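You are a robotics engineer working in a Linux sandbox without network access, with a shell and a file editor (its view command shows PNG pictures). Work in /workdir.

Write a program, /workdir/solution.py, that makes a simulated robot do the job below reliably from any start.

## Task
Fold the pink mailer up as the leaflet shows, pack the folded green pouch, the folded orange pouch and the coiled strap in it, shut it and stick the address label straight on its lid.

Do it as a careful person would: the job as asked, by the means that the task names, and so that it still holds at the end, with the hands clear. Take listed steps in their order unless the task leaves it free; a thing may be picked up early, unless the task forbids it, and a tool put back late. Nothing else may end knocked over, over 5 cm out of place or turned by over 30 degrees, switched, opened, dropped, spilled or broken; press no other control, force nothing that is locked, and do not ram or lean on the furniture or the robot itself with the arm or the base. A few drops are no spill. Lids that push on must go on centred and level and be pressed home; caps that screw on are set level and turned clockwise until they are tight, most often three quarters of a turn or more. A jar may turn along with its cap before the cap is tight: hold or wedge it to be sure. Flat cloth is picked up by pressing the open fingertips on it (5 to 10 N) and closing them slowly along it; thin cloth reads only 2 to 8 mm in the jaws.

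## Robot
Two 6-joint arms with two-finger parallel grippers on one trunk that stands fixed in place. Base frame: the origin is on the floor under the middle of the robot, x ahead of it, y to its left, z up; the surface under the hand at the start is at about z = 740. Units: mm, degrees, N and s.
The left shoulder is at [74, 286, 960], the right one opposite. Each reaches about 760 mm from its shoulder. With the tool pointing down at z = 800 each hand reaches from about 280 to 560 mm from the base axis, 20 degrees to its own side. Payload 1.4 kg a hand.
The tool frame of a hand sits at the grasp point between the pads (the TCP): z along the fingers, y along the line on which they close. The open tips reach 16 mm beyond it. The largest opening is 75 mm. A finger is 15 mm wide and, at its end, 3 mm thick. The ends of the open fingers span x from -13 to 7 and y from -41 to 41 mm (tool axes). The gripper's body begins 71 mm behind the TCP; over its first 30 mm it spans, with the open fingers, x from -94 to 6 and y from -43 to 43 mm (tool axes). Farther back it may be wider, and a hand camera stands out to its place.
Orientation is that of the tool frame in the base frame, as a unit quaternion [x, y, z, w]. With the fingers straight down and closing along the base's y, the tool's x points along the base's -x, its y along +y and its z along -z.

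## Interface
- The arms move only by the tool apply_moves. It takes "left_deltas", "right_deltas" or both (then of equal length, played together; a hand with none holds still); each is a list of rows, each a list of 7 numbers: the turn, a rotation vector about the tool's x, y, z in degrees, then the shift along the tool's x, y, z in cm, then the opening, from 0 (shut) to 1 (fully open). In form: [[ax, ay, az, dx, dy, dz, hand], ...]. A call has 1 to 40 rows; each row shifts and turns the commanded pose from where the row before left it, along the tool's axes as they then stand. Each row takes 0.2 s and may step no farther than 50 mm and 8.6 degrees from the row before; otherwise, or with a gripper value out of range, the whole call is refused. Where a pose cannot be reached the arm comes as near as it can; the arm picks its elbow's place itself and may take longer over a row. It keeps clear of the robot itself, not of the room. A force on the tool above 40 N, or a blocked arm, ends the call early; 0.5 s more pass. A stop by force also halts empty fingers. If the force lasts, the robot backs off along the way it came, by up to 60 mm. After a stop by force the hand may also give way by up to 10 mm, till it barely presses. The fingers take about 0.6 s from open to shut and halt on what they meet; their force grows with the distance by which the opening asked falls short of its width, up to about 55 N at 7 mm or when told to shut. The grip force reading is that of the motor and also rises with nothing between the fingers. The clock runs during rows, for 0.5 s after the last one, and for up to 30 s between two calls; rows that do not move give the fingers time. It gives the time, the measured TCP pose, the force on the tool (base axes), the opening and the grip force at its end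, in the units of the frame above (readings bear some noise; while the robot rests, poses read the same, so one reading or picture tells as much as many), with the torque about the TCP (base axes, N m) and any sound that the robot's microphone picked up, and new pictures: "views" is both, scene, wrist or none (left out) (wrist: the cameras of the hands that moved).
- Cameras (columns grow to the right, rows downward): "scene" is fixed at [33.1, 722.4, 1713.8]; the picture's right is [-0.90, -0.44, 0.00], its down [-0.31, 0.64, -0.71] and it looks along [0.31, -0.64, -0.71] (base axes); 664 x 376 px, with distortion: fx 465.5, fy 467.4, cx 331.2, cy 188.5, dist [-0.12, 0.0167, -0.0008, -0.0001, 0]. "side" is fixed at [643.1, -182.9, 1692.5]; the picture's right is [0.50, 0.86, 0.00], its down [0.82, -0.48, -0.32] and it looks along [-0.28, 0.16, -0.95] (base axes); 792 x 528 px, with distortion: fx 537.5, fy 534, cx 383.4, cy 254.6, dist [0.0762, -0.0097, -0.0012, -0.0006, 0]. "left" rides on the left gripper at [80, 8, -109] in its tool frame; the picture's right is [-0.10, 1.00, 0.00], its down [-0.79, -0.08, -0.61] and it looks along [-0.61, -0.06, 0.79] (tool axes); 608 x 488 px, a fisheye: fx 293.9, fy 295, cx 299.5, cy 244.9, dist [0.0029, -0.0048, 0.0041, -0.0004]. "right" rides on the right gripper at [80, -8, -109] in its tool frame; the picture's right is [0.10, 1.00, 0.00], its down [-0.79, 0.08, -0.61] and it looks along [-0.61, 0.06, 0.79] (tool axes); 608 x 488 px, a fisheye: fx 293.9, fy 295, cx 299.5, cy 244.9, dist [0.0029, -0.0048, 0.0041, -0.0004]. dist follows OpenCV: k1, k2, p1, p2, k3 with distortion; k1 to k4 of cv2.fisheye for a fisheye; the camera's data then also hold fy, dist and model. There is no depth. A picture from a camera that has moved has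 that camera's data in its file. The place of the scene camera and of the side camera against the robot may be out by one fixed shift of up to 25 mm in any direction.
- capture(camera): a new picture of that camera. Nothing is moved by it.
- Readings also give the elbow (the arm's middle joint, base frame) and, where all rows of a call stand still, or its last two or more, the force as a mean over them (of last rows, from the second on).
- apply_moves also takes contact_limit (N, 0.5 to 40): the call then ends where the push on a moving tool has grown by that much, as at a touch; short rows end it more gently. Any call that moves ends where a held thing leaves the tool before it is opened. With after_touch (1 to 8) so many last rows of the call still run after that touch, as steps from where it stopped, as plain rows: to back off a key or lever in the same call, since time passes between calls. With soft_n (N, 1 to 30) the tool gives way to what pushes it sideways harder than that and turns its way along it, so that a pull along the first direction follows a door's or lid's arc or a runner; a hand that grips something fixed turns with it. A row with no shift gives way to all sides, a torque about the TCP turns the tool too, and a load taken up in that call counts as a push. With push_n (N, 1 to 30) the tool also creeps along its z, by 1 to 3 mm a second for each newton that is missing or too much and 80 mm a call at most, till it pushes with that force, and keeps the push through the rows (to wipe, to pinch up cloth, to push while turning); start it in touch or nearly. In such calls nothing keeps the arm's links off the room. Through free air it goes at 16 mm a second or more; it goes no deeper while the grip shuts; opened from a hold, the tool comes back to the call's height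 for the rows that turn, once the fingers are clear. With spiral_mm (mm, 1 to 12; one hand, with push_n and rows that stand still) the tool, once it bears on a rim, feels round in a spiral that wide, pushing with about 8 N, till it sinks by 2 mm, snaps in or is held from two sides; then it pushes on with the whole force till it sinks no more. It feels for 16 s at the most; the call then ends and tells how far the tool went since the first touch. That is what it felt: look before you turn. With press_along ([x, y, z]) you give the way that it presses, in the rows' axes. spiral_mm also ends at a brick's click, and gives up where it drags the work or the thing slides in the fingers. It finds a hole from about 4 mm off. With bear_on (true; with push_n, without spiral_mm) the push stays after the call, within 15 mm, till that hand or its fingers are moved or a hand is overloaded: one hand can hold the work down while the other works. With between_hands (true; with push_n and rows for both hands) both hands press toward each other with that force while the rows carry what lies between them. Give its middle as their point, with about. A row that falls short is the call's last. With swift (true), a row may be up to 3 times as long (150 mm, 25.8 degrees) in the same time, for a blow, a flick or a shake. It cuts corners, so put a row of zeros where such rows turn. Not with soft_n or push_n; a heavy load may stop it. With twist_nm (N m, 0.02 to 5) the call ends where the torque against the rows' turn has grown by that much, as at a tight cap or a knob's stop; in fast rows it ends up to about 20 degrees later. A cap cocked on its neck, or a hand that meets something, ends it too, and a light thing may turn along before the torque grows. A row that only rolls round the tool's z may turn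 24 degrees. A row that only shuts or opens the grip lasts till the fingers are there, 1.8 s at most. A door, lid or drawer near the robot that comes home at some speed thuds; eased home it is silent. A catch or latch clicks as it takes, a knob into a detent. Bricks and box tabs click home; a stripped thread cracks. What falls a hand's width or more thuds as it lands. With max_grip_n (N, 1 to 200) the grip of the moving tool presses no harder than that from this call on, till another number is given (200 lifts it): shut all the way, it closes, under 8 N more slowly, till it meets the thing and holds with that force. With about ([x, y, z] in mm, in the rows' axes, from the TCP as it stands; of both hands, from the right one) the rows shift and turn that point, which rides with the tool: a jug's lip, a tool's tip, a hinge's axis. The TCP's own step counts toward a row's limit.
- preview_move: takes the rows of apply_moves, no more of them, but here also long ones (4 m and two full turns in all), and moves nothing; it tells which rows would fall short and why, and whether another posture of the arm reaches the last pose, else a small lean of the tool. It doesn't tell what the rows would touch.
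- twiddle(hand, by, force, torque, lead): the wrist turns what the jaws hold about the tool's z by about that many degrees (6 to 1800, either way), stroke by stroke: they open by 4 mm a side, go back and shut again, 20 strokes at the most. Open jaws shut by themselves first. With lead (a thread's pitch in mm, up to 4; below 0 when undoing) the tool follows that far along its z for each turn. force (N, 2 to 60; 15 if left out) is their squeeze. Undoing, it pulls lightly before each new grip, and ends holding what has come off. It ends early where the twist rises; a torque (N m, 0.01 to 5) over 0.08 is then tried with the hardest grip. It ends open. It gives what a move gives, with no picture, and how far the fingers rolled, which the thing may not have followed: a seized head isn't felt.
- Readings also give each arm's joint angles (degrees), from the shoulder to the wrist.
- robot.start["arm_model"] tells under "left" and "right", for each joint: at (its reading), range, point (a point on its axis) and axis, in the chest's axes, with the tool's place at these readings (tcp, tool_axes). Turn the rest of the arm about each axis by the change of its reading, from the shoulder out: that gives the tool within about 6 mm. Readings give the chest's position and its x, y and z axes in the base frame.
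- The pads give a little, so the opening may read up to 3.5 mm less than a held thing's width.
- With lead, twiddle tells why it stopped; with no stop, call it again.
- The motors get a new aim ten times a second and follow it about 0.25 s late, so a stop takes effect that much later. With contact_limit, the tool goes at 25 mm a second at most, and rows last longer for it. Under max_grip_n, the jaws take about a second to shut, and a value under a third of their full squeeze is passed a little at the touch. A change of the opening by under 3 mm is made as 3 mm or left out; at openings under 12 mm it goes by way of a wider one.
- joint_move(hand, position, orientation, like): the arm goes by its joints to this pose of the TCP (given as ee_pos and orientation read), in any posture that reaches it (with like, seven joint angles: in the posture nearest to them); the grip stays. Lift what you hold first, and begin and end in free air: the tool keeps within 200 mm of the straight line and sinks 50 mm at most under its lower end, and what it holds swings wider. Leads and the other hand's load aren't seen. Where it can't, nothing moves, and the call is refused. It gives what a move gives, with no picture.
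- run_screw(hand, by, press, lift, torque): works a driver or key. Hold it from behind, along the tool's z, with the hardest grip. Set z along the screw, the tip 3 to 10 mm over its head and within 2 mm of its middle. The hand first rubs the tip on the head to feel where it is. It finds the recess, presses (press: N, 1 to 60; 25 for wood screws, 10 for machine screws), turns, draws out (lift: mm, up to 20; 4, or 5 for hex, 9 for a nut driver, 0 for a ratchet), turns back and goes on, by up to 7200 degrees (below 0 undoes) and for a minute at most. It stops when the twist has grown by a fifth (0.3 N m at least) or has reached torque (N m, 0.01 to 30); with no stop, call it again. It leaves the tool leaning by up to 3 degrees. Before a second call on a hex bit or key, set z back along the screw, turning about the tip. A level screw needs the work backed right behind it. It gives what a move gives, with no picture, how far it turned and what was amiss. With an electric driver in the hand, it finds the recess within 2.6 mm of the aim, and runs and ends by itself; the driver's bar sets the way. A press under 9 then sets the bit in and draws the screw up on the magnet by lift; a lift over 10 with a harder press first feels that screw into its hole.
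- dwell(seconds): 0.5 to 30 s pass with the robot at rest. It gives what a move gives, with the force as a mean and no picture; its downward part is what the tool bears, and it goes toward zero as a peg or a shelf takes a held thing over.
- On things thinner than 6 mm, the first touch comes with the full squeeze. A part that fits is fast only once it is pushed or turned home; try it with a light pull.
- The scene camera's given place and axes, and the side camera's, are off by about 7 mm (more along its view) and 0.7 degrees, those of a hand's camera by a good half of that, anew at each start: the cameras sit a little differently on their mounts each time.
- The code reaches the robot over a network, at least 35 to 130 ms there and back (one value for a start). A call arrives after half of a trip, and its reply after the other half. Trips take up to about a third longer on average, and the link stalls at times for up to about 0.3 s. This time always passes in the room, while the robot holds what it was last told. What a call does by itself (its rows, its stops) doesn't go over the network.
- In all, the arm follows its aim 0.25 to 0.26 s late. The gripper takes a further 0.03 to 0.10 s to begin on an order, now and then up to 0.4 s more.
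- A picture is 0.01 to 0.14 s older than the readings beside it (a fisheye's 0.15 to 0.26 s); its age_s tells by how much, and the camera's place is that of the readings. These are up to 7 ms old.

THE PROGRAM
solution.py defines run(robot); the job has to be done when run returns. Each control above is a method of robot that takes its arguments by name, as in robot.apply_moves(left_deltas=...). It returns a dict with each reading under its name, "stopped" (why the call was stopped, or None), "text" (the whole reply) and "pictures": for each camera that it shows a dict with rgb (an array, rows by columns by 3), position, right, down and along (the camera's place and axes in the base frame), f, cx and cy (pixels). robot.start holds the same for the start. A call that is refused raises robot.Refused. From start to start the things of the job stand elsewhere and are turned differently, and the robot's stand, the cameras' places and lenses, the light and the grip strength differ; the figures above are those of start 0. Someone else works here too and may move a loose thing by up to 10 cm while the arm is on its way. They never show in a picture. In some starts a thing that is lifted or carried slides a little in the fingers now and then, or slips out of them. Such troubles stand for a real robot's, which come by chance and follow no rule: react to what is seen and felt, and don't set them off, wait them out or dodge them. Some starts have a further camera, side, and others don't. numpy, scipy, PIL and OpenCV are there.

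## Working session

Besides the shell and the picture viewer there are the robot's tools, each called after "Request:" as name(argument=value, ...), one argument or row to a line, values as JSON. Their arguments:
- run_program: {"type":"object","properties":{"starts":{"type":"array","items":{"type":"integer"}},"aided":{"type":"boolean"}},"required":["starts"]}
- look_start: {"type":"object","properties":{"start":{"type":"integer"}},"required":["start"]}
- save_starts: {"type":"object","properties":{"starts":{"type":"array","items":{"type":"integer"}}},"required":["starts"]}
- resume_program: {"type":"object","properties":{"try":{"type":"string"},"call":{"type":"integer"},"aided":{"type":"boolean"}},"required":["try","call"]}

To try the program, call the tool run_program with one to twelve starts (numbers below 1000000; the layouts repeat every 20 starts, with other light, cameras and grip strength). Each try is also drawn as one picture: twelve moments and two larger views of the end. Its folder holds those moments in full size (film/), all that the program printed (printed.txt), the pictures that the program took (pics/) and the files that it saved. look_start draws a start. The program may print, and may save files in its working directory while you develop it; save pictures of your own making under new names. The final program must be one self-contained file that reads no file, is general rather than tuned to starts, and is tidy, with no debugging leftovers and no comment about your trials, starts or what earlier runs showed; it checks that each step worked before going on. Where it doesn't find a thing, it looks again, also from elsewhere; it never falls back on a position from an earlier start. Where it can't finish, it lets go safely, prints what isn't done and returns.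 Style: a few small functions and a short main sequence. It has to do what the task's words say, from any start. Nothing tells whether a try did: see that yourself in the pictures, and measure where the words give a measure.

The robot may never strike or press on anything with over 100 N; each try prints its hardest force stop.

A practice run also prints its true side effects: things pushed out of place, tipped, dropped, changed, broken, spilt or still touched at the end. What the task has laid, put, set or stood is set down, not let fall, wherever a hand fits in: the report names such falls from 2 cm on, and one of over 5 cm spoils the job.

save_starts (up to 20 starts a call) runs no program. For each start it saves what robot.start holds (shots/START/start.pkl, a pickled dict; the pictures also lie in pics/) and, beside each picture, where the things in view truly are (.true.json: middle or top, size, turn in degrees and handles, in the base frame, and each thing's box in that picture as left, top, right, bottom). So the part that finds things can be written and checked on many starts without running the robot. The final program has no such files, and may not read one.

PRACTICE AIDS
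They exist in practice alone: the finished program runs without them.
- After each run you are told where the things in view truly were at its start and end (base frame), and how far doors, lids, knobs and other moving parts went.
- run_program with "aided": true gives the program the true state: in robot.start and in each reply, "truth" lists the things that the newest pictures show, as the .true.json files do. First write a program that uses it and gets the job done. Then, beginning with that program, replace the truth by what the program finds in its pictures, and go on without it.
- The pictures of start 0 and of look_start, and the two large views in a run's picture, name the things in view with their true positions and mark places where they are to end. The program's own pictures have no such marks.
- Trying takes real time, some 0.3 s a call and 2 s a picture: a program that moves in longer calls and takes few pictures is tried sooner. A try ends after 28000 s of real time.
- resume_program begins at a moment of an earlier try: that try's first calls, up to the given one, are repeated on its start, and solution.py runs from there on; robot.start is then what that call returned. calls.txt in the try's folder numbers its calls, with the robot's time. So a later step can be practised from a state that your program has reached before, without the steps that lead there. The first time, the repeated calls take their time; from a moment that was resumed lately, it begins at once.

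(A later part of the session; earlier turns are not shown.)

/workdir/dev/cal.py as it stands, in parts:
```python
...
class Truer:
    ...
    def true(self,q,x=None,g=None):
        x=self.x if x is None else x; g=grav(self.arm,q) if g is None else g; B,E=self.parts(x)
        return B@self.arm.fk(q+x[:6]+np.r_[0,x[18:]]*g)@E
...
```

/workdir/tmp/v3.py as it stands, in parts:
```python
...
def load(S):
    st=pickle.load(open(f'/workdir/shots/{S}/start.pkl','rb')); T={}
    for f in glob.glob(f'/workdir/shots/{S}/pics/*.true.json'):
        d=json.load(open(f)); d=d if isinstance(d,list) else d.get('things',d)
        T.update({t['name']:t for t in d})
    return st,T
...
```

```bash
cd /workdir; cat src/f_close.py
```

```text
# ---------------------------------------------------------------- the lid

def lid_frame(lid):
    return hinge(np.r_[0, LID_HINGE], X, lid)


def lid_point(lid, radius, off=0):
    """(v, z) of a point on the lid, this far from its hinge and off its outer face."""
    return LID_HINGE + radius * polar(lid + 90) + off * polar(lid)


def tuck_point(lid, tuck, radius, off):
    return lid_point(lid, LID_LENGTH) + radius * polar(lid + tuck + 90) + off * polar(lid + tuck)


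def fold_wing(job, s):
    def at(angle, off=5, force=0, radius=38):
        c, n = polar(angle)
        radial, onward = np.array([c, -n, 0]), np.array([-n, -c, 0])
        point = place(lid_frame(job.angles["lid"] + c * force * 4), np.r_[85, LID_HINGE] + 54 * Z + radius * radial - off * onward)
        along = slant(np.interp(angle, (0, 150), (52, 56)), np.interp(angle, (-20, 0, 70, 160), (0, 8, 45, 85)))
        return job.way(s, point, along, force=force * onward)
    grab(job, -s)
    job.travel(s, at(90, 90, radius=60))
    job.go(s, at(0, 16, radius=95), at(0, 16))
    job.push(s, [at(a, 5, min(2.8, a / 8)) for a in range(0, 161, 10)], 70)
    job.wait(2.5, s)
    job.push(s, [at(a) for a in (135, 110, 85, 65)] + [at(60, 30, radius=80)], 90, 1.2)
    job.angles["wing", s] = 93
    ungrab(job, -s)
    job.rest(-s)
    job.look(s, {("wing", s): (0, 110), "lid": (-25, 25)})


def drag(job, box):
    """Slide the tray by the hand that holds its front wall."""
    way = unloaded(job.arms[LEFT].goal)
    moved = way._replace(pose=box @ inv(job.box) @ way.pose)
    job.go(LEFT, way, moved, moved._replace(load=wrench(moved.pose, -12 * Z)), speed=50, spin=15)
    job.box = box


def crease_tuck(job):
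    """Pinch the tuck and turn it about its crease."""
    def at(tuck, lid, gap=0, moment=0, back=0):
        frame = lid_frame(job.angles["lid"] + lid) @ hinge(np.array([0, 56.6, 171.9]), X, tuck)
        way = job.way(RIGHT, place(frame, (58, 56.6, 203.9 + back)), frame[:3, :3] @ lean(20), OUT, gap, (0, moment / 0.11, 0))
        lever = (place(job.box @ frame, (58, 56.6, 171.9)) - place(way.pose, TIP)) / 1000
        return way._replace(load=way.load + np.r_[0, 0, 0, job.box[:3, 0] * moment + np.cross(lever, way.load[:3])])
    grab(job, LEFT)
    job.travel(RIGHT, job.way(RIGHT, (150, -20, 250), lean(20, 35), OUT, 60))
    job.go(RIGHT, at(45, -15, 60, back=75), at(25, -3, 60, back=45), at(20, 0, 60))
    job.go(RIGHT, *[at(20, 0)] * 5, max_grip_n=15)
    if job.gap(RIGHT) > 0.8:
        job.push(RIGHT, [at(tuck, lid, moment=0.19) for tuck, lid in ((40, -3), (65, -8), (88, -16), (108, -26))], 100, 1, 30)
        job.wait(2)
        job.push(RIGHT, [at(85, -10, moment=0.08), at(65, -3), at(65, -3, 40), at(65, -3, 40, back=45)], 100, 1, 30)
    else:
        job.go(RIGHT, at(20, 0, 60), at(25, -3, 60, back=45), at(45, -15, 60, back=75))
    job.go(RIGHT, job.way(RIGHT, (140, -50, 230), lean(25, 35), OUT), max_grip_n=200)
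    ungrab(job, LEFT)
    job.rest(LEFT)
    job.look(RIGHT, {"tuck": (0, 110), "lid": (-25, 25)})


def nose(job, lid, tuck, force, forward, off=2.5, radius=12, u=10, inward=18, gap=30, tilt=0):
    """The fingertip nearer the robot on the tuck's outer face."""
    R = rot(X, forward)
    return job.way(RIGHT, (u, *tuck_point(lid, tuck, radius, off)), R @ lean(inward), R @ OUT, gap,
                   -force * np.r_[0, polar(tilt)[::-1]], -Y)


def bend_tuck(job):
    """Press the tuck far over, so that it stays square to the lid."""
    def at(lid, tuck, force, off=3.5, radius=40):
        lid += lean_back
        return nose(job, lid, tuck, force, np.interp(lid + tuck, (60, 150), (25, 62)), off, radius, 35, 22, 0, 90 - lid - tuck)
    start, lean_back = job.angles["tuck"], job.angles["lid"] + 4
    grab(job, LEFT)
    if job.box[0, 3] < 405:
        drag(job, flat(420, job.box[1, 3], -90))
    job.travel(RIGHT, job.way(RIGHT, (140, -40, 235), lean(25, 35), OUT))
    job.go(RIGHT, at(-4, start, 0, 30, 50), at(-4, start, 0, 12))
    job.push(RIGHT, [at(np.interp(a, (58, 80, 100, 150), (-4, 5, 3, -13)), a, min(4.6, (a - start) * 0.09))
                     for a in np.linspace(start, 155, 11)])
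    job.wait(2.5)
    job.push(RIGHT, [at(-6, 130, 1), at(-4, 105, 0), at(-4, 85, 0), at(-4, 80, 0, 20)], 70)
    job.go(RIGHT, job.way(RIGHT, (140, -40, 215), lean(25, 35), OUT))
    ungrab(job, LEFT)
    job.rest(LEFT)
    job.look(RIGHT, {"tuck": (30, 120), "lid": (-25, 25)})
    job.done.add("tuck")


def shut_lid(job):
    """Lower the lid with one finger on it and one on the tuck, steer the tuck inside, and press the lid home."""
    def wedge(lid, tuck, on_lid, on_tuck, force, off=2.5):
        a, b = lid_point(lid, LID_LENGTH - on_lid, off), tuck_point(lid, tuck, on_tuck, off)
        R = rot(X, np.degrees(np.arctan2(*(a - b)[::-1])))
        return job.way(RIGHT, (10, *(a + b) / 2), R @ lean(18), R @ OUT, np.linalg.norm(a - b), (0, 0, -force))

    def top(lid, force, forward=-5, off=2.5):
        return job.way(RIGHT, (10, *lid_point(lid, LID_LENGTH - 30, off)), rot(X, forward) @ lean(18), OUT, 50, (0, 0, -force), Y)

    lid, tuck = job.angles["lid"], job.angles["tuck"]
    if lid < 25:
        job.travel(RIGHT, job.way(RIGHT, (130, -10, 215), lean(20, 22), OUT, 30))
        job.go(RIGHT, nose(job, lid, tuck, 0, 22, 18))
        job.go(RIGHT, nose(job, lid, tuck, 0, 22), nose(job, lid + 3, tuck + 4, 5, 21, tilt=14),
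               nose(job, max(10, lid + 8), tuck + 10, 5, 17, tilt=10), nose(job, max(20, lid + 10), tuck + 8, 4.3, 11, tilt=3), speed=30)
        job.go(RIGHT, nose(job, max(30, lid + 12), tuck + 5, 3.2, 5), wedge(42, tuck + 3, 20, 20, 2.4), wedge(50, tuck + 3, 20, 20, 2), speed=40)
    else:
        way = wedge(min(lid, 55), tuck, 34, 34, 0, 6)
        job.travel(RIGHT, withdrawn(way, 60))
        job.go(RIGHT, way, speed=60)
    job.go(RIGHT, wedge(50, tuck, 34, 34, 1, 4), wedge(50, tuck, 36, 36, 1.5), speed=30)
    job.go(RIGHT, wedge(52, 105, 36, 36, 1.8), wedge(54, 118, 36, 36, 1.8), speed=30)
    job.go(RIGHT, wedge(62, 118, 35, 33, 2.2), wedge(69, 114, 35, 29, 2.2), speed=30)
    job.go(RIGHT, wedge(72, 112, 35, 28, 3.2), wedge(77, 106, 33, 21, 3.4), speed=20)
    job.go(RIGHT, top(77, 3.2, 20), top(78, 3.2, 0), speed=20)
    job.go(RIGHT, top(84, 3.5), top(90, 4), speed=20)
    job.go(RIGHT, top(90, 14), speed=30)
    job.wait(1.5)
    job.go(RIGHT, top(90, 0), top(90, 0, off=75))
    job.angles.update(lid=90, tuck=90)
    job.look(RIGHT, {"lid": (0, 92), "tuck": (30, 120)})


def close_mailer(job):
    """Fold the wings and the tuck in, and shut the lid."""
    for s in (LEFT, RIGHT):
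        until(job, "fold a wing", lambda: job.angles["wing", s] > 78, fold_wing, s)
    until(job, "crease the tuck", lambda: job.angles["tuck"] > 35, crease_tuck)
    until(job, "fold the tuck", lambda: "tuck" in job.done and job.angles["tuck"] > 68, bend_tuck)
    until(job, "shut the lid", lambda: job.angles["lid"] > 85, shut_lid, tries=4)
    job.angles.update({"lid": 90, "tuck": 90, ("wing", RIGHT): 90, ("wing", LEFT): 90})
    job.fixed.update(CREASES)


# ---------------------------------------------------------------- the label

LABEL_PLACE = flat(19, 0, 0, 0)
LID_TOP = 63.0
Pinch = namedtuple("Pinch", "camera pitch turn")


def label_way(job, frame, pinch, v, z, gap=0):
    """The left hand at the near end of a label, one finger over it and one under."""
    R = rot(X, -pinch.pitch) @ rot(Z, pinch.turn)
    return job.way(LEFT, (0, v, z), R @ Y, R @ (pinch.camera * X), gap, frame=frame)


def press_way(job, u, v, z, force=0, box=None):
    return job.way(RIGHT, (u, v, z), lean(35, -5), OUT, force=(0, 0, -force), frame=box)


def plan_label(job):
    """A pinch that reaches the label on its feeder, and a pose of the mailer in which it reaches the lid."""
    left, right = job.arms[LEFT], job.arms[RIGHT]
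    pinches = [Pinch(*p) for p in block((1, -1), (32, 37, 42), (0, 10, -10, 20, -20))]
    pinches = [p for p in pinches if all(left.reaches(label_way(job, job.things["label"], p, v, z), 4) for v, z in ((-29, 75), (-50, 100)))]
    moves = block((0, 20, 40, 60, 80), (0, -8, -16, -24, -32, -40, 8, 16))

    def cost(option):
        pinch, (ahead, turn) = option
        return (pinch.pitch - 32) / 4 + abs(pinch.turn) / 4 + ahead / 30 + abs(turn) / 8 + (ahead > 0 or turn != 0)

    for pinch, (ahead, turn) in sorted(itertools.product(pinches, moves), key=cost):
        box = job.box @ flat(0, ahead + abs(turn) * 1.2, turn, 0)
        if (job.table.intrusion([(-110, 130, -60, 80)], box) == 0 and right.reaches(press_way(job, 25, 35, LID_TOP, box=box), 6)
                and all(left.reaches(label_way(job, box @ LABEL_PLACE, pinch, v, z), 7) for v, z in ((-15, 115), (-27, 68), (-50, 72)))):
            return pinch, box
    raise Trouble("the label cannot be brought to the lid")


def push_mailer(job):
    """Push the shut mailer by its front wall with both hands, to where the label can be laid on it."""
    box = plan_label(job)[1]

    def both(*steps):
        return {s: [job.way(s, (70, v, z), lean(20, 18), OUT, frame=frame) for v, z, frame in steps] for s in job.arms}

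    job.move(both((-78, 105, job.box), (-76, 28, job.box)))
    job.move(both(*[(-60, 28, blend(job.box, box, t)) for t in np.linspace(0, 1, 4)], (-57, 28, box)), 50, 15)
    job.box = box
    job.move(both((-76, 30, box), (-78, 105, box)))
    job.rest(LEFT)
    job.look(RIGHT)


def see_label(job):
    """Measure the label on its feeder from close above."""
    for _ in range(3):
        label = job.things["label"]
        toward = (job.arms[LEFT].points[0] - label[:3, 3]) * (1, 1, 0)
        ways = (job.way(LEFT, (back, 0, 165), lean(leaning), OUT, 75, frame=flat(*label[:2, 3], np.degrees(np.arctan2(toward[1], toward[0])) + 180 + turn))
                for turn in (0, -35, -70) for leaning, back in ((10, 10), (25, 55), (40, 100)))
        way = next((way for way in ways if job.arms[LEFT].reaches(way, 6)), None)
        if way:
            job.travel(LEFT, way, max_grip_n=200)
            score, job.things["label"] = find_exactly("label", [job.view(LEFT)], label, 130)
            if score > 0.4 and apart(label, job.things["label"])[0] < 40:
                return
        if not way or score < 0.4:
            locate(job, "label")
    raise Trouble("the label is not seen clearly")


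def take_label(job, pinch):
    """Pinch the end that hangs over the feeder and peel the label off."""
    def at(v, z, gap=0):
        return label_way(job, job.things["label"], pinch, v, z, gap)
    job.travel(LEFT, at(-45, 140, 24))
    job.go(LEFT, at(-52, 82, 24))
    job.go(LEFT, at(-45, 76, 24), at(-29, 75, 24), speed=40)
    job.go(LEFT, *[at(-29, 75)] * 5, max_grip_n=30)
    job.go(LEFT, at(-31, 90), at(-35, 115), speed=20)
    job.go(LEFT, at(-35, 150), speed=40)


def label_in_hand(job, pinch):
    """How the label hangs in the fingers over the lid, seen by the other hand, against how it should."""
    job.travel(RIGHT, job.way(RIGHT, (95, 45, 150), lean(12), OUT, 75))
    frame = job.box @ LABEL_PLACE @ pose(rot(X, -pinch.pitch - 4), (0, -15, 125)) @ flat(0, 29, 0, -LOOKS["label"].height)
    score, seen = find("label", [job.view(RIGHT)], frame, 24, 1.5, np.arange(-30, 31, 1.5), 1)
    if score < 0.3:
        raise Trouble("the label is not in the fingers")
    return inv(frame) @ seen


def stick_label(job):
    """Lay the label on the lid far end first, hold it there while the fingers let go, and press it on."""
    see_label(job)
    pinch, _ = plan_label(job)
    take_label(job, pinch)
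    frame = job.box @ LABEL_PLACE

    def at(v, z, gap=0):
        return label_way(job, frame, pinch, v, z, gap)

    job.travel(LEFT, at(-15, 150))
    job.go(LEFT, at(-15, 125))
    slip = label_in_hand(job, pinch)
    frame = frame @ inv(flat(slip[0, 3], np.clip(slip[1, 3], -6, 6), yaw_of(slip), 0))
    job.go(RIGHT, press_way(job, 130, 40, 110))
    job.go(LEFT, at(-15, 108), speed=60)
    job.go(LEFT, at(-15, 101 + (pinch.pitch - 32)), at(-21, 88), at(-26, 76), at(-27, 68), speed=20)
    job.done.add("label laid")
    job.go(RIGHT, press_way(job, 25, 25, 90), press_way(job, 25, 25, 70))
    job.go(RIGHT, press_way(job, 25, 25, 61), press_way(job, 25, 25, 61, 8), speed=30)
    job.go(LEFT, at(-26, 70, 8), at(-25, 72, 12), at(-25, 72, 12), at(-52, 72, 12), speed=20)
    job.go(LEFT, at(-45, 125, 12))
    job.rest(LEFT)
    for u, v in ((0, 30), (38, 30), (19, 0), (0, -30), (38, -30)):
        job.go(RIGHT, raised(job.arms[RIGHT].goal, 0), raised(job.arms[RIGHT].goal, 12), press_way(job, u, v, 72),
               press_way(job, u, v, 62), press_way(job, u, v, 61, 7), speed=45)
    release(job, RIGHT, 70)
    job.look(RIGHT)


def label_is_on(job):
    """Whether the label is seen lying straight on the lid."""
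    if "label laid" not in job.done:
        return False
    job.travel(RIGHT, job.way(RIGHT, (50, 0, 140), lean(15), OUT, 75))
    plane = job.box @ LABEL_PLACE @ pose(p=(0, 0, LID_TOP - LOOKS["label"].height))
    score, seen = find("label", [job.view(RIGHT)], plane, 30, 1.5, np.arange(-30, 31, 1.5), 1)
    job.rest(RIGHT)
    if score < 0.3 or abs(yaw_of(inv(plane) @ seen)) > 10:
        raise Trouble("the label does not lie straight on the lid")
    return True


def label_mailer(job):
    """Stick the address label on the lid."""
    until(job, "bring the mailer within reach", lambda: apart(plan_label(job)[1], job.box)[0] < 1, push_mailer)
    until(job, "stick the label on", lambda: label_is_on(job), stick_label)


def pack(job):
    """Pack the green pouch, the orange pouch and the strap."""
    for name in ITEMS:
        until(job, f"pack the {name}", lambda: name in job.done, pack_item, name, tries=4)


STAGES = (survey, make_room, fold_walls, fold_sides, pack, close_mailer, label_mailer)


def run(robot):
    cv2.setNumThreads(1)
    job, left = Job(robot), list(STAGES)
    try:
        while left:
            left[0](job)
            left.pop(0)
        print("The mailer is folded, packed, shut and labelled.")
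    except Trouble as trouble:
        print(f"Stopped: {trouble}. Not done: {', '.join(stage.__name__.replace('_', ' ') for stage in left)}.")
        try:
            job.let_go()
        except Trouble as further:
            print(f"The hands could not be drawn back fully: {further}.")
```

```bash
cd /workdir; cat dev/dry.py; cat dev/box.py; cat tmp/v1.py | head -70; cat tmp/v3.py | head -40
```

```text
# offline IK/clearance check of solution.py: python dev/dry.py [start]
import sys,os; sys.path.insert(0,'/workdir/dev'); sys.path.insert(0,'/workdir')
from exp import *
import exp
from scipy.spatial import cKDTree
def body(arm,q,gap):
    """spheres (x,y,z,r) of hand and forearm"""
    T,_,P,A=arm.fk(q,True); g=gap/2; S=[]
    for s in(-1,1):
        S+=[(0,s*(g+2),12,5),(-10,s*(g+4),-8,12),(-20,s*(g+9),-30,18),(-55,s*(g+12),-45,18),(-10,s*(g+12),-50,18)]
        S+=[(x,s*25,-75,22) for x in(-12,-44,-76)]
    S+=[(-44,0,-110,32),(-44,0,-140,32),(0,0,-125,10),(30,0,-120,10),(60,0,-118,10),(85,0,-115,20)]
    S=np.array(S,float); S[:,:3]=tf(T,S[:,:3]); o=tf(T,[-44,0,-166])
    R=[(*(o+d*A[4]),32) for d in(-40,0,45)]+[(*(P[3]+(P[2]-P[3])*t),36) for t in np.linspace(0,1,7)]
    return np.vstack([S,R])
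class Fake:
    class Refused(Exception): pass
    def __init__(s,start): s.start=start; s.b=None
    def reply(s):
        r=dict(s.b.last); r.update(text='',stopped=None)
        for h in HANDS:
            C=s.b.cmd[h]; q=s.b.arm[h].ik(C,s.b.q(h))[0] if h not in s.q else s.q[h]
            r[h+'_ee_pos']=C[:3,3]; r[h+'_orientation']=Rot.from_matrix(C[:3,:3]).as_quat(); r[h+'_joint angles']=np.insert(q,2,0); r[h+'_finger_gap']=s.b.grip[h]*75+4
        return r
    def apply_moves(s,**k):
        b=s.b; rows={h:k.get(h+'_deltas') for h in HANDS}; T={h:b.cmd[h] for h in HANDS}; seq={h:[] for h in HANDS}
        n=max(len(r) for r in rows.values() if r)
        for h in HANDS:
            for r in (rows[h] or [[0]*6+[b.grip[h]]]*n)[::-1]:
                seq[h].insert(0,(T[h],r[6]*75)); T[h]=T[h]@inv(pose(Rot.from_rotvec(np.radians(r[:3])).as_matrix(),np.array(r[3:6])*10))
        s.q={h:b.q(h) for h in HANDS}; worst={}
        for i in range(n):
            B={}
            for h in HANDS:
                s.q[h],m=b.arm[h].ik(seq[h][i][0],s.q[h]); B[h]=body(b.arm[h],s.q[h],seq[h][i][1]); S=B[h]
                d=np.hypot(np.maximum(S[:,0]-110,0),np.maximum(np.abs(S[:,2]-890)-30,0))-S[:,3]
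                for key,v in((h+' ik',m),(h+' bar',d.min()),(h+' table',(S[10:,2]-S[10:,3]).min()-740+12 if 0 else 99)): worst[key]=min(worst.get(key,(999,0)),(round(v),i))
            a,c=B.values(); d=(np.linalg.norm(a[:,None,:3]-c[None,:,:3],axis=2)-a[:,None,3]-c[None,:,3]).min(); worst['arms']=min(worst.get('arms',(999,0)),(round(d),i))
        bad={k:v for k,v in worst.items() if v[0]<(5 if 'ik' in k else 25)}
        if bad: print('   DRY',b.n+1,'rows',n,bad,file=sys.stderr)
        return s.reply()
    def preview_move(s,**k): return {'text':''}
    def dwell(s,seconds): return s.reply()
sn=int(sys.argv[1]) if len(sys.argv)>1 else 1
os.makedirs(f'/workdir/tmp/dry_start{sn}',exist_ok=True); os.chdir(f'/workdir/tmp/dry_start{sn}')
st=pickle.load(open(f'/workdir/shots/{sn}/start.pkl','rb'))
import json
if 'truth' not in st:
    d=json.load(open(sorted(glob.glob(f'/workdir/shots/{sn}/pics/*side.true.json'))[0])); st['truth']=d if isinstance(d,list) else d.get('things',d)
f=Fake(st); f.q={}
init=Dev.__init__
def __init__(self,robot,resume=None):
    init(self,robot,resume); sys.stdout=sys.__stdout__; f.b=self
Dev.__init__=__init__; Dev.tell=lambda *a,**k:None; Dev.save=lambda s:None; Dev.strict=False
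def look(self,tag='',cams=('side',),*a,**k): self.n+=len(cams); self.now={}; return truth(st)
Dev.look=look
from box import *
from plan import apart
def check(b,goals,seq):
    N=len(next(iter(goals.values()))); best={}
    for i in sorted({*range(1,N,3),N-1}):
        Hs={}
        for h in HANDS:
            T,g=(goals[h][i],seq[h][i][1]) if h in goals else (b.goal[h],b.grip[h]*75)
            Hs[h]={n:tf(inv(b.M),V) for n,V in arm_parts(b.arm[h],b.arm[h].ik(T,b.q(h))[0],T,g).items()}
            if h in goals:
                for (p,n),v in gaps({k:V for k,V in Hs[h].items() if k[:3]!='tip'},b.ang).items():
                    if v<(1 if p[:3]=='fin' else 10): best[h[0]+':'+n]=min(best.get(h[0]+':'+n,(99,)),(round(v),p,i))
        v,k=arms_gap(Hs['left'],Hs['right'])
        if v<14: best['ARMS']=min(best.get('ARMS',(99,)),(v,k,i))
    if best: print('   HIT',b.n+1,'rows',N,' '.join(f'{k}/{p}{v:+d}@{i}' for k,(v,p,i) in best.items()),file=sys.stderr)
Dev.check=check
import solution; solution.run(f); print('dry done',f.b.n)
from lib import *
from scipy.spatial import ConvexHull
MID=1.35
def rect(u0,u1,v0,v1): return [(u0,v0),(u1,v0),(u1,v1),(u0,v1)]
def sym(h): return h+[(-u,v) for u,v in h[::-1]]
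PAN={'base':(None,None,None,rect(-95.7,95.7,-56.6,56.6)),
 'front':('base',(0,-56.6),-X,sym([(0,-106.5),(7,-109.5),(10,-116.6),(93.5,-116.6),(93.5,-56.6)])),
 'back':('base',(0,56.6),X,rect(-93.5,93.5,56.6,117.3)),
 'lid':('back',(0,117.3),X,rect(-85,85,117.3,227.1)),
 'tuck':('lid',(0,227.1),X,sym([(80,227.1),(80,260),(78,269),(74,275.5),(68,279.5),(60,281)]))}
for s,n in((1,'R'),(-1,'L')):
    m=lambda P,k=1:[(s*u,k*v) for u,v in P]
    ear=[(92.4,59.5),(140,59.5),(144,63.5),(144,99.5),(120,113),(92.4,115)]
    PAN.update({n+'out':('base',(s*95.7,0),-s*Y,m(rect(95.7,156.8,-57.6,57.6))),n+'top':(n+'out',(s*156.8,0),-s*Y,m(rect(156.8,163.6,-53,53))),
      n+'inn':(n+'top',(s*163.6,0),-s*Y,m([(163.6,-53),(222,-50.3),(222,50.3),(163.6,53)])),
      n+'fear':('front',(s*92.4,0),-s*Y,m(ear,-1)),n+'bear':('back',(s*92.4,0),-s*Y,m(ear)),
      n+'wing':('lid',(s*85,0),-s*Y,m([(85,121),(97.5,123.5),(109,131),(120,142.5),(135.7,165),(135.7,202),(85,220)]))})
def frames(a):
    F={}
    for n,(p,o,ax,_) in PAN.items(): F[n]=np.eye(4) if p is None else F[p]@turn_about([*o,MID],ax,a.get(n,0))
    return F
def grid(poly,step=2.5):
    P=np.array(poly,float); out=[]
    for a,b in zip(P,np.roll(P,-1,0)): out+=list(np.linspace(a,b,int(np.linalg.norm(b-a)/step)+2))
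    lo,hi=P.min(0),P.max(0)
    out+=[(u,v) for u in np.arange(lo[0],hi[0],step) for v in np.arange(lo[1],hi[1],step) if cv2.pointPolygonTest(P.astype(np.float32),(u,v),False)>0]
    return np.c_[out,np.full(len(out),MID)]
GRID={n:grid(p[3]) for n,p in PAN.items()}
def cyl(a,b,r,n=10):
    a,b=np.array(a,float),np.array(b,float); d=unit(b-a); e=unit(np.cross(d,[.3,.5,.8])); f=np.cross(d,e)
    return [p+r*(np.cos(t)*e+np.sin(t)*f) for p in(a,b) for t in np.arange(n)*2*np.pi/n]
def boxp(x,y,z): return [(a,b,c) for a in x for b in y for c in z]
def hand_parts(gap):
    g=gap/2; H={}
    for s in(1,-1):
        H[f'tip{s:+d}']=boxp((-6,7),(s*g,s*(g+2.8)),(16,))+boxp((-33,7),(s*g,s*(g+7)),(-9,))
        H[f'fin{s:+d}']=boxp((-33,7),(s*g,s*(g+7)),(-9,))+boxp((-94,7),(s*g,s*(g+27)),(-50,-62))
    H['body']=boxp((-94,7),(-48,48),(-65,-101)); H['neck']=cyl((-44,0,-100),(-44,0,-166),32)
    H['cam']=boxp((62,105),(-25,25),(-100,-135)); H['stalk']=boxp((0,70),(-15,15),(-112,-130))
    return {k:np.array(v,float) for k,v in H.items()}
def arm_parts(arm,q,T,gap):
    H={k:tf(T,v) for k,v in hand_parts(gap).items()}
    F,_,P,A=arm.fk(q,True); E=T@inv(F); P=tf(E,P); A=A@E[:3,:3].T; o=tf(T,[-44,0,-166])
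    H['wrist']=np.array(cyl(o-40*A[4],o+75*A[4],30)); H['fore']=np.array(cyl(P[3],P[2],36))
    return H
def gaps(H,a,skip=()):
    """H: hulls in the mailer frame -> {(part,panel):clearance}"""
    F=frames(a); out={}
    for k,V in H.items():
        eq=ConvexHull(V).equations; out[k,'table']=V[:,2].min(); lo,hi=V.min(0)-15,V.max(0)+15
        for n,G in GRID.items():
            if n in skip: continue
            P=tf(F[n],G); P=P[((P>lo)&(P<hi)).all(1)]
            if len(P): out[k,n]=(P@eq[:,:3].T+eq[:,3]).max(1).min()-MID
    return out
def draw(Hs,a,views=((0,0),(90,0),(0,90)),W=420,R=210,ctr=(30,20,80)):
    F=frames(a); ims=[]
    for az,el in views:
        im=np.full((W,W,3),255,np.uint8); V=rot(X,-(90-el))@rot(Z,-az)
        px=lambda P:(((np.asarray(P)-ctr)@V.T)[:,:2]*[1,-1]*W/2/R*16+W*8).astype(np.int32)
        for H,col in zip(Hs,((170,170,170),(230,190,140))):
            for k,P in H.items(): cv2.polylines(im,[cv2.convexHull(px(P))],True,(0,0,0) if k[:3] in('tip','fin') else col,1,cv2.LINE_AA,4)
        for n,p in PAN.items(): cv2.polylines(im,[px(tf(F[n],np.c_[p[3],np.full(len(p[3]),MID)]))],True,(180,0,220),1,cv2.LINE_AA,4)
        ims.append(im)
    return np.hstack(ims)
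def hull_gap(A,B):
    """lower bound of the distance between two convex point sets (Gilbert)"""
    D=(A[:,None]-B[None]).reshape(-1,3); x=D[np.argmin((D**2).sum(1))]; best=-99
    for _ in range(40):
        n=np.linalg.norm(x)
        if n<.05: break
        d=D@x/n; s=D[d.argmin()]; best=max(best,d.min())
        if n-best<.5: break
        e=s-x; x=x+e*np.clip(-x@e/(e@e),0,1)
    return max(best,-1)
def arms_gap(A,B,lim=20):
    best=(99,'')
    for k1,V1 in A.items():
        for k2,V2 in B.items():
            if (V1.min(0)-V2.max(0)).max()<lim and (V2.min(0)-V1.max(0)).max()<lim: best=min(best,(round(hull_gap(V1,V2)),k1+'|'+k2))
    return best
import sys,glob,pickle,time; sys.path.insert(0,'/workdir/dev'); sys.path.insert(0,'/workdir/tmp')
import cal as oldcal
from mont import mont
exec(open('src/a_base.py').read()+open('src/b_vision.py').read())
np.set_printoptions(precision=1,suppress=True,linewidth=200)
st=pickle.load(open('shots/1/start.pkl','rb')); arms={a.name:a for a in (Arm(st,1),Arm(st,-1))}
tr=pickle.load(open('dev/cal_1.pkl','rb'))
for h,a in arms.items(): a.errors=tr[h].x; a.camera=tr[h].K
def tname(n):
    n=n.replace('pink mailer ',''); s=1 if n.startswith('right ') else -1 if n.startswith('left ') else 0
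    if s: n=n.split(' ',1)[1]; return ({'outer wall':'outer','wall top':'top','inner wall':'inner','lid wing':'wing'}.get(n,n),s)
    return {'front wall':'front','back wall':'back','tuck flap':'tuck'}.get(n,n)
def mkview(c):
    sol=[]
    for h,a in arms.items():
        a.joints=a.inverse(read_pose(c['read'],h),np.array(c['read'][h+'_joint angles'])[JOINTS])[0]
        s=a.solids(c['read'][h+'_finger_gap']); sol+=s[2:-2] if h==c['cam'] else s
    a=arms[c['cam']]; return View(c,a.true_pose()@a.camera,sol)
def overlay(v,box,ang,cam=None):
    im=v.picture['rgb'][...,::-1].copy(); im[v.clear==0]//=2; c0=v.camera
    if cam is not None: v.camera=cam
    ch,px,n,b=outline_points(v,box,ang); v.camera=c0
    for p in px+n*b[:,None]: cv2.circle(im,tuple(np.int32(p*16)),24,(0,255,0),-1,cv2.LINE_AA,4)
    return im
if __name__=='__main__':
    ang=dict(FLAT); ims=[]; rng=np.random.default_rng(0)
    for run,lo,hi in (('050',10,80),('052',80,93),('057',93,146),('058',146,180),('059',180,192),('060',192,200),('062',200,211),('063',211,247),('065',247,269),('066',269,283)):
      for f in sorted(glob.glob(f'runs/{run}_start1/snap_*.pkl')):
        c=pickle.load(open(f,'rb'))
        if not lo<=c['n']<=hi: continue
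        for t in c['truth']:
            if 'now' in t and tname(t['name']) in ang: ang[tname(t['name'])]=t['now']
        if c['cam'] not in arms or c['tag'] not in('rest','low','shoved','restored','clear','end','later','moved'): continue
        m=[t for t in c['truth'] if t['name']=='pink mailer']
        if not m: continue
        M=flat(*m[0]['centre'][:2],m[0]['yaw']); v=mkview(c); t0=time.time()
        b,a=search_mailer(v,M@flat(*rng.normal(0,[8,8,3]),0),ang,{},((10,2),(4,1)))
        t1=time.time(); cam,b,a,n,q=fit_outline(v,b,a,[k for k in CREASES if ang[k]],(1,.25),20.,(10,6,4,3))
        D=inv(M)@b; print(run,c['n'],c['cam'],c['tag'],n,round(q,2),D[:2,3],round(yaw_of(D),1),{k:round(a[k]-ang[k]) for k in a if abs(a[k]-ang[k])>3},round(t1-t0,2),round(time.time()-t1,2))
        ims.append(overlay(v,b,a,cam))
    cv2.imwrite('tmp/o.png',mont(ims[::2][:12],4,400))
import sys; sys.path.insert(0,'/workdir/tmp')
from v1 import *
import json
def load(S):
    st=pickle.load(open(f'/workdir/shots/{S}/start.pkl','rb')); T={}
    for f in glob.glob(f'/workdir/shots/{S}/pics/*.true.json'):
        d=json.load(open(f)); d=d if isinstance(d,list) else d.get('things',d)
        T.update({t['name']:t for t in d})
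    return st,T
def startviews(st):
    A={a.name:a for a in(Arm(st,1),Arm(st,-1))}; V={}
    for cam,p in st['pictures'].items():
        sol=[]
        for h,a in A.items(): s=a.solids(75); sol+=s[2:-2] if h==cam else s
        V[cam]=View(p,camera_pose(p),sol)
    return V
if __name__=='__main__':
  ims=[]
  for S in (0,2,3,5,8,9,13,16,17,18):
    st,T=load(S); V=startviews(st); v=V['right']; r,b,l=v.colours(); row=[]
    for n in('folded green pouch','folded orange pouch','coiled strap'):
        t=T[n]; P=flat(*t['centre'][:2],t['yaw'],755)
        row.append(v.plan(v.picture['rgb'][...,::-1],P,66,1))
        R,B,L=(v.plan(x,P,66,1) for x in(r,b,l))
        g=lambda x:np.dstack([np.clip(x,0,1)*255]*3)
        if 'orange' in n: row+=[g((R-B)/1.6),g((R+B+.3)/.8),g((L-3)/2.5)]; print(S,'wood',*[round(float(np.median(x[:20])),2) for x in(R,B,L)],'| halves',*[[round(float(np.median(x[52:80,s])),2) for x in(R,B,L)] for s in(slice(25,48),slice(61,72),slice(85,108))])
        elif 'green' in n: row+=[g(.5-R)]
        else: row+=[g(.3+B)]
    ims.append(np.hstack(row))
  cv2.imwrite('tmp/o.png',np.uint8(np.vstack(ims)))
```

```bash
cd /workdir; cat dev/exp.py | head -150; ls runs | tail -5; ls runs/068_start1 | head -30; ls shots/1 shots/1/pics; python3 -c "
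import json
d=json.load(open('shots/1/pics/000_scene.true.json'))
print(type(d))
print(json.dumps(d)[:3500])
"
```

```text
from cal import *
import sys, glob, re
TIP=np.array([0.,0,16])
def aim(zdir,xhint):
    z=unit(zdir); x=unit(np.asarray(xhint,float)-z*np.dot(xhint,z)); return np.c_[x,np.cross(z,x),z]
def lean(toward,deg):
    return unit(toward)*np.sin(np.radians(deg))-Z*np.cos(np.radians(deg))
SHORT={'left ':'L','right ':'R','front ':'f','back ':'b','outer wall':'out','inner wall':'inn','wall top':'top','lid wing':'wing','tuck flap':'tuck'}
class Halt(Exception): pass
class Dev(Bot):
    def __init__(self,robot,resume=None):
        self.sn=int(re.search(r'start(\d+)',os.getcwd()).group(1)); sys.stdout=open('log.txt','w',buffering=1)
        super().__init__(robot)
        s0=pickle.load(open(f'/workdir/shots/{self.sn}/start.pkl','rb')); self.arm={h:Arm(s0,h) for h in HANDS}
        self.states={}; self.load={h:np.zeros(6) for h in HANDS}
        if resume:
            self.states={k:v for k,v in pickle.load(open(f'/workdir/runs/{resume[0]}/states.pkl','rb')).items() if k<=resume[1]}
            self.cmd,self.grip,self.goal,self.M,self.last=copy.deepcopy(self.states[resume[1]]); self.n=resume[1]; self.load=self.last.get('load',self.load)
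        else: self.M=mailer_frame(robot.start)
        f=f'/workdir/dev/cal_{self.sn}.pkl'
        if not os.path.exists(f): pickle.dump(self.calib(),open(f,'wb'))
        self.tr=pickle.load(open(f,'rb'))
        if not resume: self.goal={h:self.real(h) for h in HANDS}
    def calib(self):
        rng=np.random.default_rng(1); out={}
        park={'left':pose(DOWN,[300,380,960]),'right':pose(DOWN,[300,-380,960])}; self.rows({h:[park[h]] for h in HANDS})
        for h,sg in (('left',-1),('right',1)):
            cs=[]
            while len(cs)<10:
                p=tf(self.M,[sg*rng.uniform(-30,120),rng.uniform(-30,130),rng.uniform(60,160)]); az=np.degrees(np.arctan2(p[1]+sg*300,p[0]-60))
                T=pose(rot(Z,az)@rot(Y,rng.uniform(-40,8))@rot(X,rng.uniform(-30,30))@rot(Z,rng.uniform(-80,80))@DOWN,p)
                if p[0]<290 or min(self.arm[h].ik(blend(self.cmd[h],T,s))[1] for s in (.25,.5,.75,1))<6: continue
                self.go(h,T); self.go(h,T); cs.append(self.snap(h))
            self.go(h,park[h]); out[h]=calibrate(self.arm[h],cs,self.M); print(out[h].info)
        return out
    def save(self):
        if hasattr(self,'goal'):
            self.states[self.n]=copy.deepcopy((self.cmd,self.grip,self.goal,self.M,{**{k:v for k,v in self.last.items() if k not in('pictures','text')},'load':self.load})); pickle.dump(self.states,open('states.pkl','wb'))
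    def real(self,h): return self.tr[h].true(self.arm[h].ik(self.at(h),self.q(h))[0])
    def tool(self,R,p,tip=TIP): return self.M@pose(R,np.asarray(p,float)-R@np.asarray(tip,float))
    def move(self,paths,grips=None,step=25,turn=7,**kw):
        paths={h:(p if isinstance(p,list) else [p]) for h,p in paths.items()}; n=max(len(p) for p in paths.values())
        out={h:[] for h in paths}; q={h:self.q(h) for h in paths}; worst={h:99 for h in paths}
        for i in range(n):
            nxt={h:p[min(i,len(p)-1)] for h,p in paths.items()}
            m=int(max(1,*[np.ceil(max(np.linalg.norm(nxt[h][:3,3]-self.goal[h][:3,3])/step,np.linalg.norm(rotvec(self.goal[h][:3,:3].T@nxt[h][:3,:3]))/turn)-1e-6) for h in paths]))
            for h in paths:
                for k in range(m):
                    C,q[h],mg=self.tr[h].command(blend(self.goal[h],nxt[h],(k+1)/m),q[h]); out[h].append(C)
                    if mg<worst[h]: worst[h]=mg; wq=q[h]
                self.goal[h]=nxt[h]
        for h in paths:
            if worst[h]<2: print('  ?? margin',h,worst[h],wq)
            if worst[h]<-5: raise SystemExit
        r=self.rows(out,grips,step=48,turn=8.4,**kw)
        if r['stopped'] or 'out of reach' in r['text']:
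            for h in paths: self.goal[h]=self.real(h)
        self.save(); return r
    def tell(self,h,tag='',tip=TIP):
        A=inv(self.M)@self.real(h); G=inv(self.M)@self.goal[h]
        print(f"[{self.n}] {tag} {h[0]} tip {tf(A,tip)} err {tf(A,tip)-tf(G,tip)} {rotvec(A[:3,:3]@G[:3,:3].T)} F {self.M[:3,:3].T@self.last[h+'_ft_force']} gap {self.last[h+'_finger_gap']}")
    def look(self,tag='',cams=('side',),follow=False,only=None):
        T={}
        for c in cams: rec=self.snap(c,tag); T.update(truth(rec))
        m=T.get('pink mailer')
        def nm(k):
            for a,b_ in SHORT.items(): k=k.replace(a,b_)
            return k
        Mn=mailer_frame(rec) if m else self.M; D=inv(self.M)@Mn
        print(f"[{self.n}] {tag} t={self.last['time_s']} moved {D[:2,3]} {rotvec(D[:3,:3])[2]:.0f} z {m and m['centre'][2]} tilt {m and m['tilt']} |",' '.join(f"{nm(k)}={t['now']:.0f}" for k,t in sorted(T.items()) if 'now' in t and (abs(t['now'])>.5 if only is None else nm(k) in only)))
        if follow: self.M=Mn
        self.now={nm(k).replace('wall',''):t['now'] for k,t in T.items() if 'now' in t}
        self.save(); return T
    def wait(self,s): self.last=self.robot.apply_moves(right_deltas=[[0]*6+[self.grip['right']]]*int(s*5)); self.n+=1; self.save()
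    def need(self,k,lo,hi=999):
        if not lo<=self.now.get(k,lo)<=hi: print('  !! need',k,self.now[k]); raise Halt

    def path(self,paths,speed=120,spin=35,**kw):
        """paths: {hand: [(T,gap)...]} ; gap in mm or None"""
        paths={h:(p if isinstance(p,list) else [p]) for h,p in paths.items()}; n=max(map(len,paths.values()))
        goals={h:[] for h in paths}; seq={h:[] for h in paths}; gap={h:self.grip[h]*75 for h in paths}; q={h:self.q(h) for h in paths}; worst={h:(99,0) for h in paths}
        for i in range(n):
            nxt={h:p[min(i,len(p)-1)] for h,p in paths.items()}
            m=int(max(1,*[np.ceil(max(np.linalg.norm(nxt[h][0][:3,3]-self.goal[h][:3,3])*5/speed,np.linalg.norm(rotvec(self.goal[h][:3,:3].T@nxt[h][0][:3,:3]))*5/spin,np.linalg.norm((nxt[h][2][:3] if len(nxt[h])>2 else 0)-self.load[h][:3])/3)-1e-6) for h in paths]))
            for h,(T,g,*w) in nxt.items():
                g=gap[h] if g is None else g; w=w[0] if w else np.zeros(6)
                for k in range(1,m+1):
                    C,q[h],mg=self.tr[h].command(blend(self.goal[h],T,k/m),q[h],self.load[h]+(w-self.load[h])*k/m); seq[h].append((C,gap[h]+(g-gap[h])*k/m)); goals[h].append(blend(self.goal[h],T,k/m))
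                    if mg<worst[h][0]: worst[h]=(mg,q[h],i)
                self.goal[h]=T; gap[h]=g; self.load[h]=w
        for h in paths:
            if worst[h][0]<7: print('  ?? margin',self.n,h,*worst[h])
            if worst[h][0]<-5 and getattr(self,"strict",True): raise SystemExit
        self.check(goals,seq); i=0; N=len(seq[h])
        while i<N:
            args={}
            for h in seq:
                rows=args[h+'_deltas']=[]
                for C,g in seq[h][i:i+40]:
                    D=inv(self.cmd[h])@C; self.cmd[h]=C; self.grip[h]=float(np.clip(g/75,0,1))
                    rows.append([float(x) for x in (*rotvec(D[:3,:3]),*(D[:3,3]/10),self.grip[h])])
            r=self.last=self.robot.apply_moves(**args,**kw); self.n+=1
            extra=[l[:200] for l in r['text'].split('\n') if l and not l.startswith(('time_s','left_','right_','chest','left joints allow','right joints allow','stops so far'))]
            if extra: print('  ..',self.n,extra)
            if r['stopped'] and 'left the tool' in r['stopped']:
                i+=int(re.search(r'row (\d+)',r['stopped']).group(1))-1
                was=dict(self.cmd); self.cmd={h:self.at(h) for h in HANDS}; self.rows({h:[seq[h][max(i-1,0)][0] if h in seq else was[h]] for h in HANDS},{h:seq[h][i][1]/75 for h in seq},step=40)
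                continue
            if r['stopped'] or 'out of reach' in r['text']:
                print('  !!',r['stopped']); self.snap('scene'); raise Halt
            i+=40
        self.save(); return r
    def W(self,s,p,z,x=(0,-1,0),gap=0,pad=None,M=None,depth=0,force=(0,0,0),at=None):
        """way point: fingertip at p in the mailer frame, mirrored for s=-1"""
        m=np.array([s,1,1.]); R=aim(m*z,m*x); tip=np.array([0,0,16.-depth])
        if pad is not None: tip[1]=gap/2*np.sign(R[:,1]@(m*pad))
        M=self.M if M is None else M; T=M@pose(R,m*p-R@tip); F=M[:3,:3]@(m*force)
        return T,gap,np.r_[F,np.cross(T[:3,:3]@(tip*[1,1 if at is None else at,1])/1000,F)]
    ang={}
    def check(self,*a): pass
    def back(self,h,d,gap=None): return self.goal[h]@pose(None,[0,0,-d]),gap
    def up(self,h,d,gap=None): return pose(None,[0,0,d])@self.goal[h],gap
HAND={1:'right',-1:'left'}
def L(u,v=0): return unit([np.tan(np.radians(u)),np.tan(np.radians(v)),-1])
def polar(a): return np.array([np.cos(np.radians(a)),np.sin(np.radians(a))])
064_start1
065_start1
066_start1
067_start1
068_start1
calls.txt
film
film.png
log.txt
pics
printed.txt
snap_0303_right.pkl
snap_0306_left.pkl
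snap_0308_left.pkl
snap_0311_left.pkl
snap_0313_left.pkl
snap_0315_left.pkl
snap_0317_right.pkl
snap_0319_right.pkl
snap_0321_right.pkl
solution.py
states.pkl
shots/1:
pics
start.pkl

shots/1/pics:
000_left.json
000_left.png
000_left.true.json
000_right.json
000_right.png
000_right.true.json
000_scene.json
000_scene.png
000_scene.true.json
000_side.json
000_side.png
000_side.true.json
<class 'dict'>
{"time_s": 0.0, "things": [{"name": "pink mailer", "centre": [390.0, 30.0, 741.0], "size": [191.0, 113.0, 3.0], "yaw": -79.0, "tilt": 0, "foot_top_z": [740.0, 743.0], "box": [269, 180, 341, 233]}, {"name": "folded green pouch", "centre": [590.0, -368.0, 749.0], "size": [96.0, 46.0, 18.0], "yaw": -75.0, "tilt": 0, "foot_top_z": [740.0, 758.0], "box": [433, 220, 467, 243]}, {"name": "pink mailer inside", "top": [394.0, 31.0, 743.0], "size": [147.0, 86.0], "yaw": -79.0}, {"name": "folded orange pouch", "centre": [447.0, -394.0, 749.0], "size": [96.0, 46.0, 18.0], "yaw": 95.0, "tilt": 0, "foot_top_z": [740.0, 758.0]}, {"name": "coiled strap", "centre": [584.0, -140.0, 749.0], "size": [41.0, 39.0, 18.0], "yaw": -96.0, "tilt": 0, "foot_top_z": [740.0, 758.0], "box": [379, 185, 393, 199]}, {"name": "address label", "centre": [617.0, 230.0, 815.0], "size": [60.0, 80.0, 0.0], "yaw": -74.0, "tilt": 0, "foot_top_z": [815.0, 816.0], "box": [291, 109, 317, 129]}, {"name": "pink mailer left inner wall", "centre": [353.0, 220.0, 741.0], "handles": [[349.0, 242.0, 741.0]], "moves": "turns", "axis": [0.98, 0.19, 0.0], "pivot": [359.0, 191.0, 741.0], "now": 0.0, "shut_open": [90.0, 0.0], "box": [237, 167, 270, 197]}, {"name": "pink mailer left wall top", "centre": [359.0, 188.0, 741.0], "moves": "turns", "axis": [0.98, 0.19, 0.0], "pivot": [360.0, 184.0, 741.0], "now": 0.0, "shut_open": [90.0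, 0.0], "box": [252, 173, 272, 197]}, {"name": "pink mailer left outer wall", "centre": [366.0, 154.0, 741.0], "moves": "turns", "axis": [0.98, 0.19, 0.0], "pivot": [372.0, 124.0, 741.0], "now": -0.0, "shut_open": [90.0, 0.0], "box": [252, 173, 288, 207]}, {"name": "pink mailer left front ear", "centre": [283.0, 129.0, 741.0], "handles": [[284.0, 149.0, 741.0]], "moves": "turns", "axis": [0.98, 0.19, 0.0], "pivot": [286.0, 104.0, 741.0], "now": -0.0, "shut_open": [90.0, 0.0], "box": [248, 201, 269, 221]}, {"name": "pink mailer left back ear", "centre": [452.0, 162.0, 741.0], "handles": [[444.0, 180.0, 741.0]], "moves": "turns", "axis": [0.98, 0.19, 0.0], "pivot": [458.0, 137.0, 741.0], "now": 0.0, "shut_open": [90.0, 0.0], "box": [277, 165, 299, 180]}, {"name": "pink mailer left lid wing", "centre": [539.0, 168.0, 741.0], "handles": [[547.0, 191.0, 741.0]], "moves": "turns", "axis": [0.98, 0.19, 0.0], "pivot": [541.0, 145.0, 741.0], "now": 0.0, "shut_open": [90.0, 0.0], "box": [296, 146, 316, 168]}]}
```

```bash
cd /workdir; df -h . | tail -1; du -sh runs; ls -la runs/068_start1/pics | head -20; head -5 runs/068_start1/calls.txt; tail -5 runs/068_start1/calls.txt; cat runs/068_start1/printed.txt | head; cat tmp/mont.py; cat tmp/lay.py | head -30; nproc; free -m
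```

```text
/dev/vda        252G  3.0G   79G   4% /
1.5G	runs
total 3852
drwxr-xr-x 2 agent agent   4096 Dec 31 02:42 .
drwxr-xr-x 4 agent agent   4096 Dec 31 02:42 ..
-rw-r--r-- 1 agent agent    275 Jan  1  1970 361_side.json
-rw-r--r-- 1 agent agent 514196 Jan  1  1970 361_side.png
-rw-r--r-- 1 agent agent    275 Jan  1  1970 365_right.json
-rw-r--r-- 1 agent agent 332407 Jan  1  1970 365_right.png
-rw-r--r-- 1 agent agent    272 Jan  1  1970 369_left.json
-rw-r--r-- 1 agent agent 411391 Jan  1  1970 369_left.png
-rw-r--r-- 1 agent agent    272 Jan  1  1970 371_left.json
-rw-r--r-- 1 agent agent 407724 Jan  1  1970 371_left.png
-rw-r--r-- 1 agent agent    273 Jan  1  1970 374_left.json
-rw-r--r-- 1 agent agent 410729 Jan  1  1970 374_left.png
-rw-r--r-- 1 agent agent    273 Jan  1  1970 376_left.json
-rw-r--r-- 1 agent agent 412015 Jan  1  1970 376_left.png
-rw-r--r-- 1 agent agent    272 Jan  1  1970 378_left.json
-rw-r--r-- 1 agent agent 412054 Jan  1  1970 378_left.png
-rw-r--r-- 1 agent agent    275 Jan  1  1970 380_right.json
-rw-r--r-- 1 agent agent 321893 Jan  1  1970 380_right.png
-rw-r--r-- 1 agent agent    276 Jan  1  1970 382_right.json
1 0.1 s capture
2 5.2 s apply_moves
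3 7.0 s apply_moves
4 10.6 s apply_moves
5 15.2 s apply_moves
317 574.0 s capture
318 575.8 s apply_moves
319 575.9 s capture
320 580.5 s apply_moves
321 580.6 s capture
import cv2,numpy as np,sys
def mont(ims,cols,w=None):
    h0,w0=ims[0].shape[:2]
    if w is None: w=w0
    h=int(h0*w/w0)
    ims=[cv2.resize(i,(w,h),interpolation=cv2.INTER_AREA if w<i.shape[1] else cv2.INTER_CUBIC) for i in ims]
    while len(ims)%cols: ims.append(np.zeros_like(ims[0]))
    return np.vstack([np.hstack(ims[i:i+cols]) for i in range(0,len(ims),cols)])
import sys,pickle,json,glob; sys.path.insert(0,'/workdir/dev'); sys.path.insert(0,'/workdir/tmp')
from lib import *
from mont import mont
ims=[]
for s in range(20):
    st=pickle.load(open(f'shots/{s}/start.pkl','rb')); c=st['pictures']['side']
    xs=np.arange(900,0,-3.); ys=np.arange(600,-600,-3.)
    P=np.stack([*np.meshgrid(xs,ys,indexing='ij'),np.full((len(xs),len(ys)),740.)],-1)
    px=project(c,tf(inv(cam_pose(c)),P)).astype(np.float32)
    im=cv2.remap(c['rgb'][...,::-1].copy(),px[...,0],px[...,1],cv2.INTER_LINEAR)
    for x in(200,300,400,600): cv2.line(im,(0,(900-x)//3),(400,(900-x)//3),(0,255,255) if x==300 else (200,200,200),1)
    cv2.line(im,(200,0),(200,300),(200,200,200),1)
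    cv2.putText(im,str(s),(4,16),0,.6,(0,255,0),2); ims.append(im)
cv2.imwrite('tmp/o.png',mont(ims,4))
2
               total        used        free      shared  buff/cache   available
Mem:            3984         224        3851          13          64        3759
Swap:              0           0           0
```

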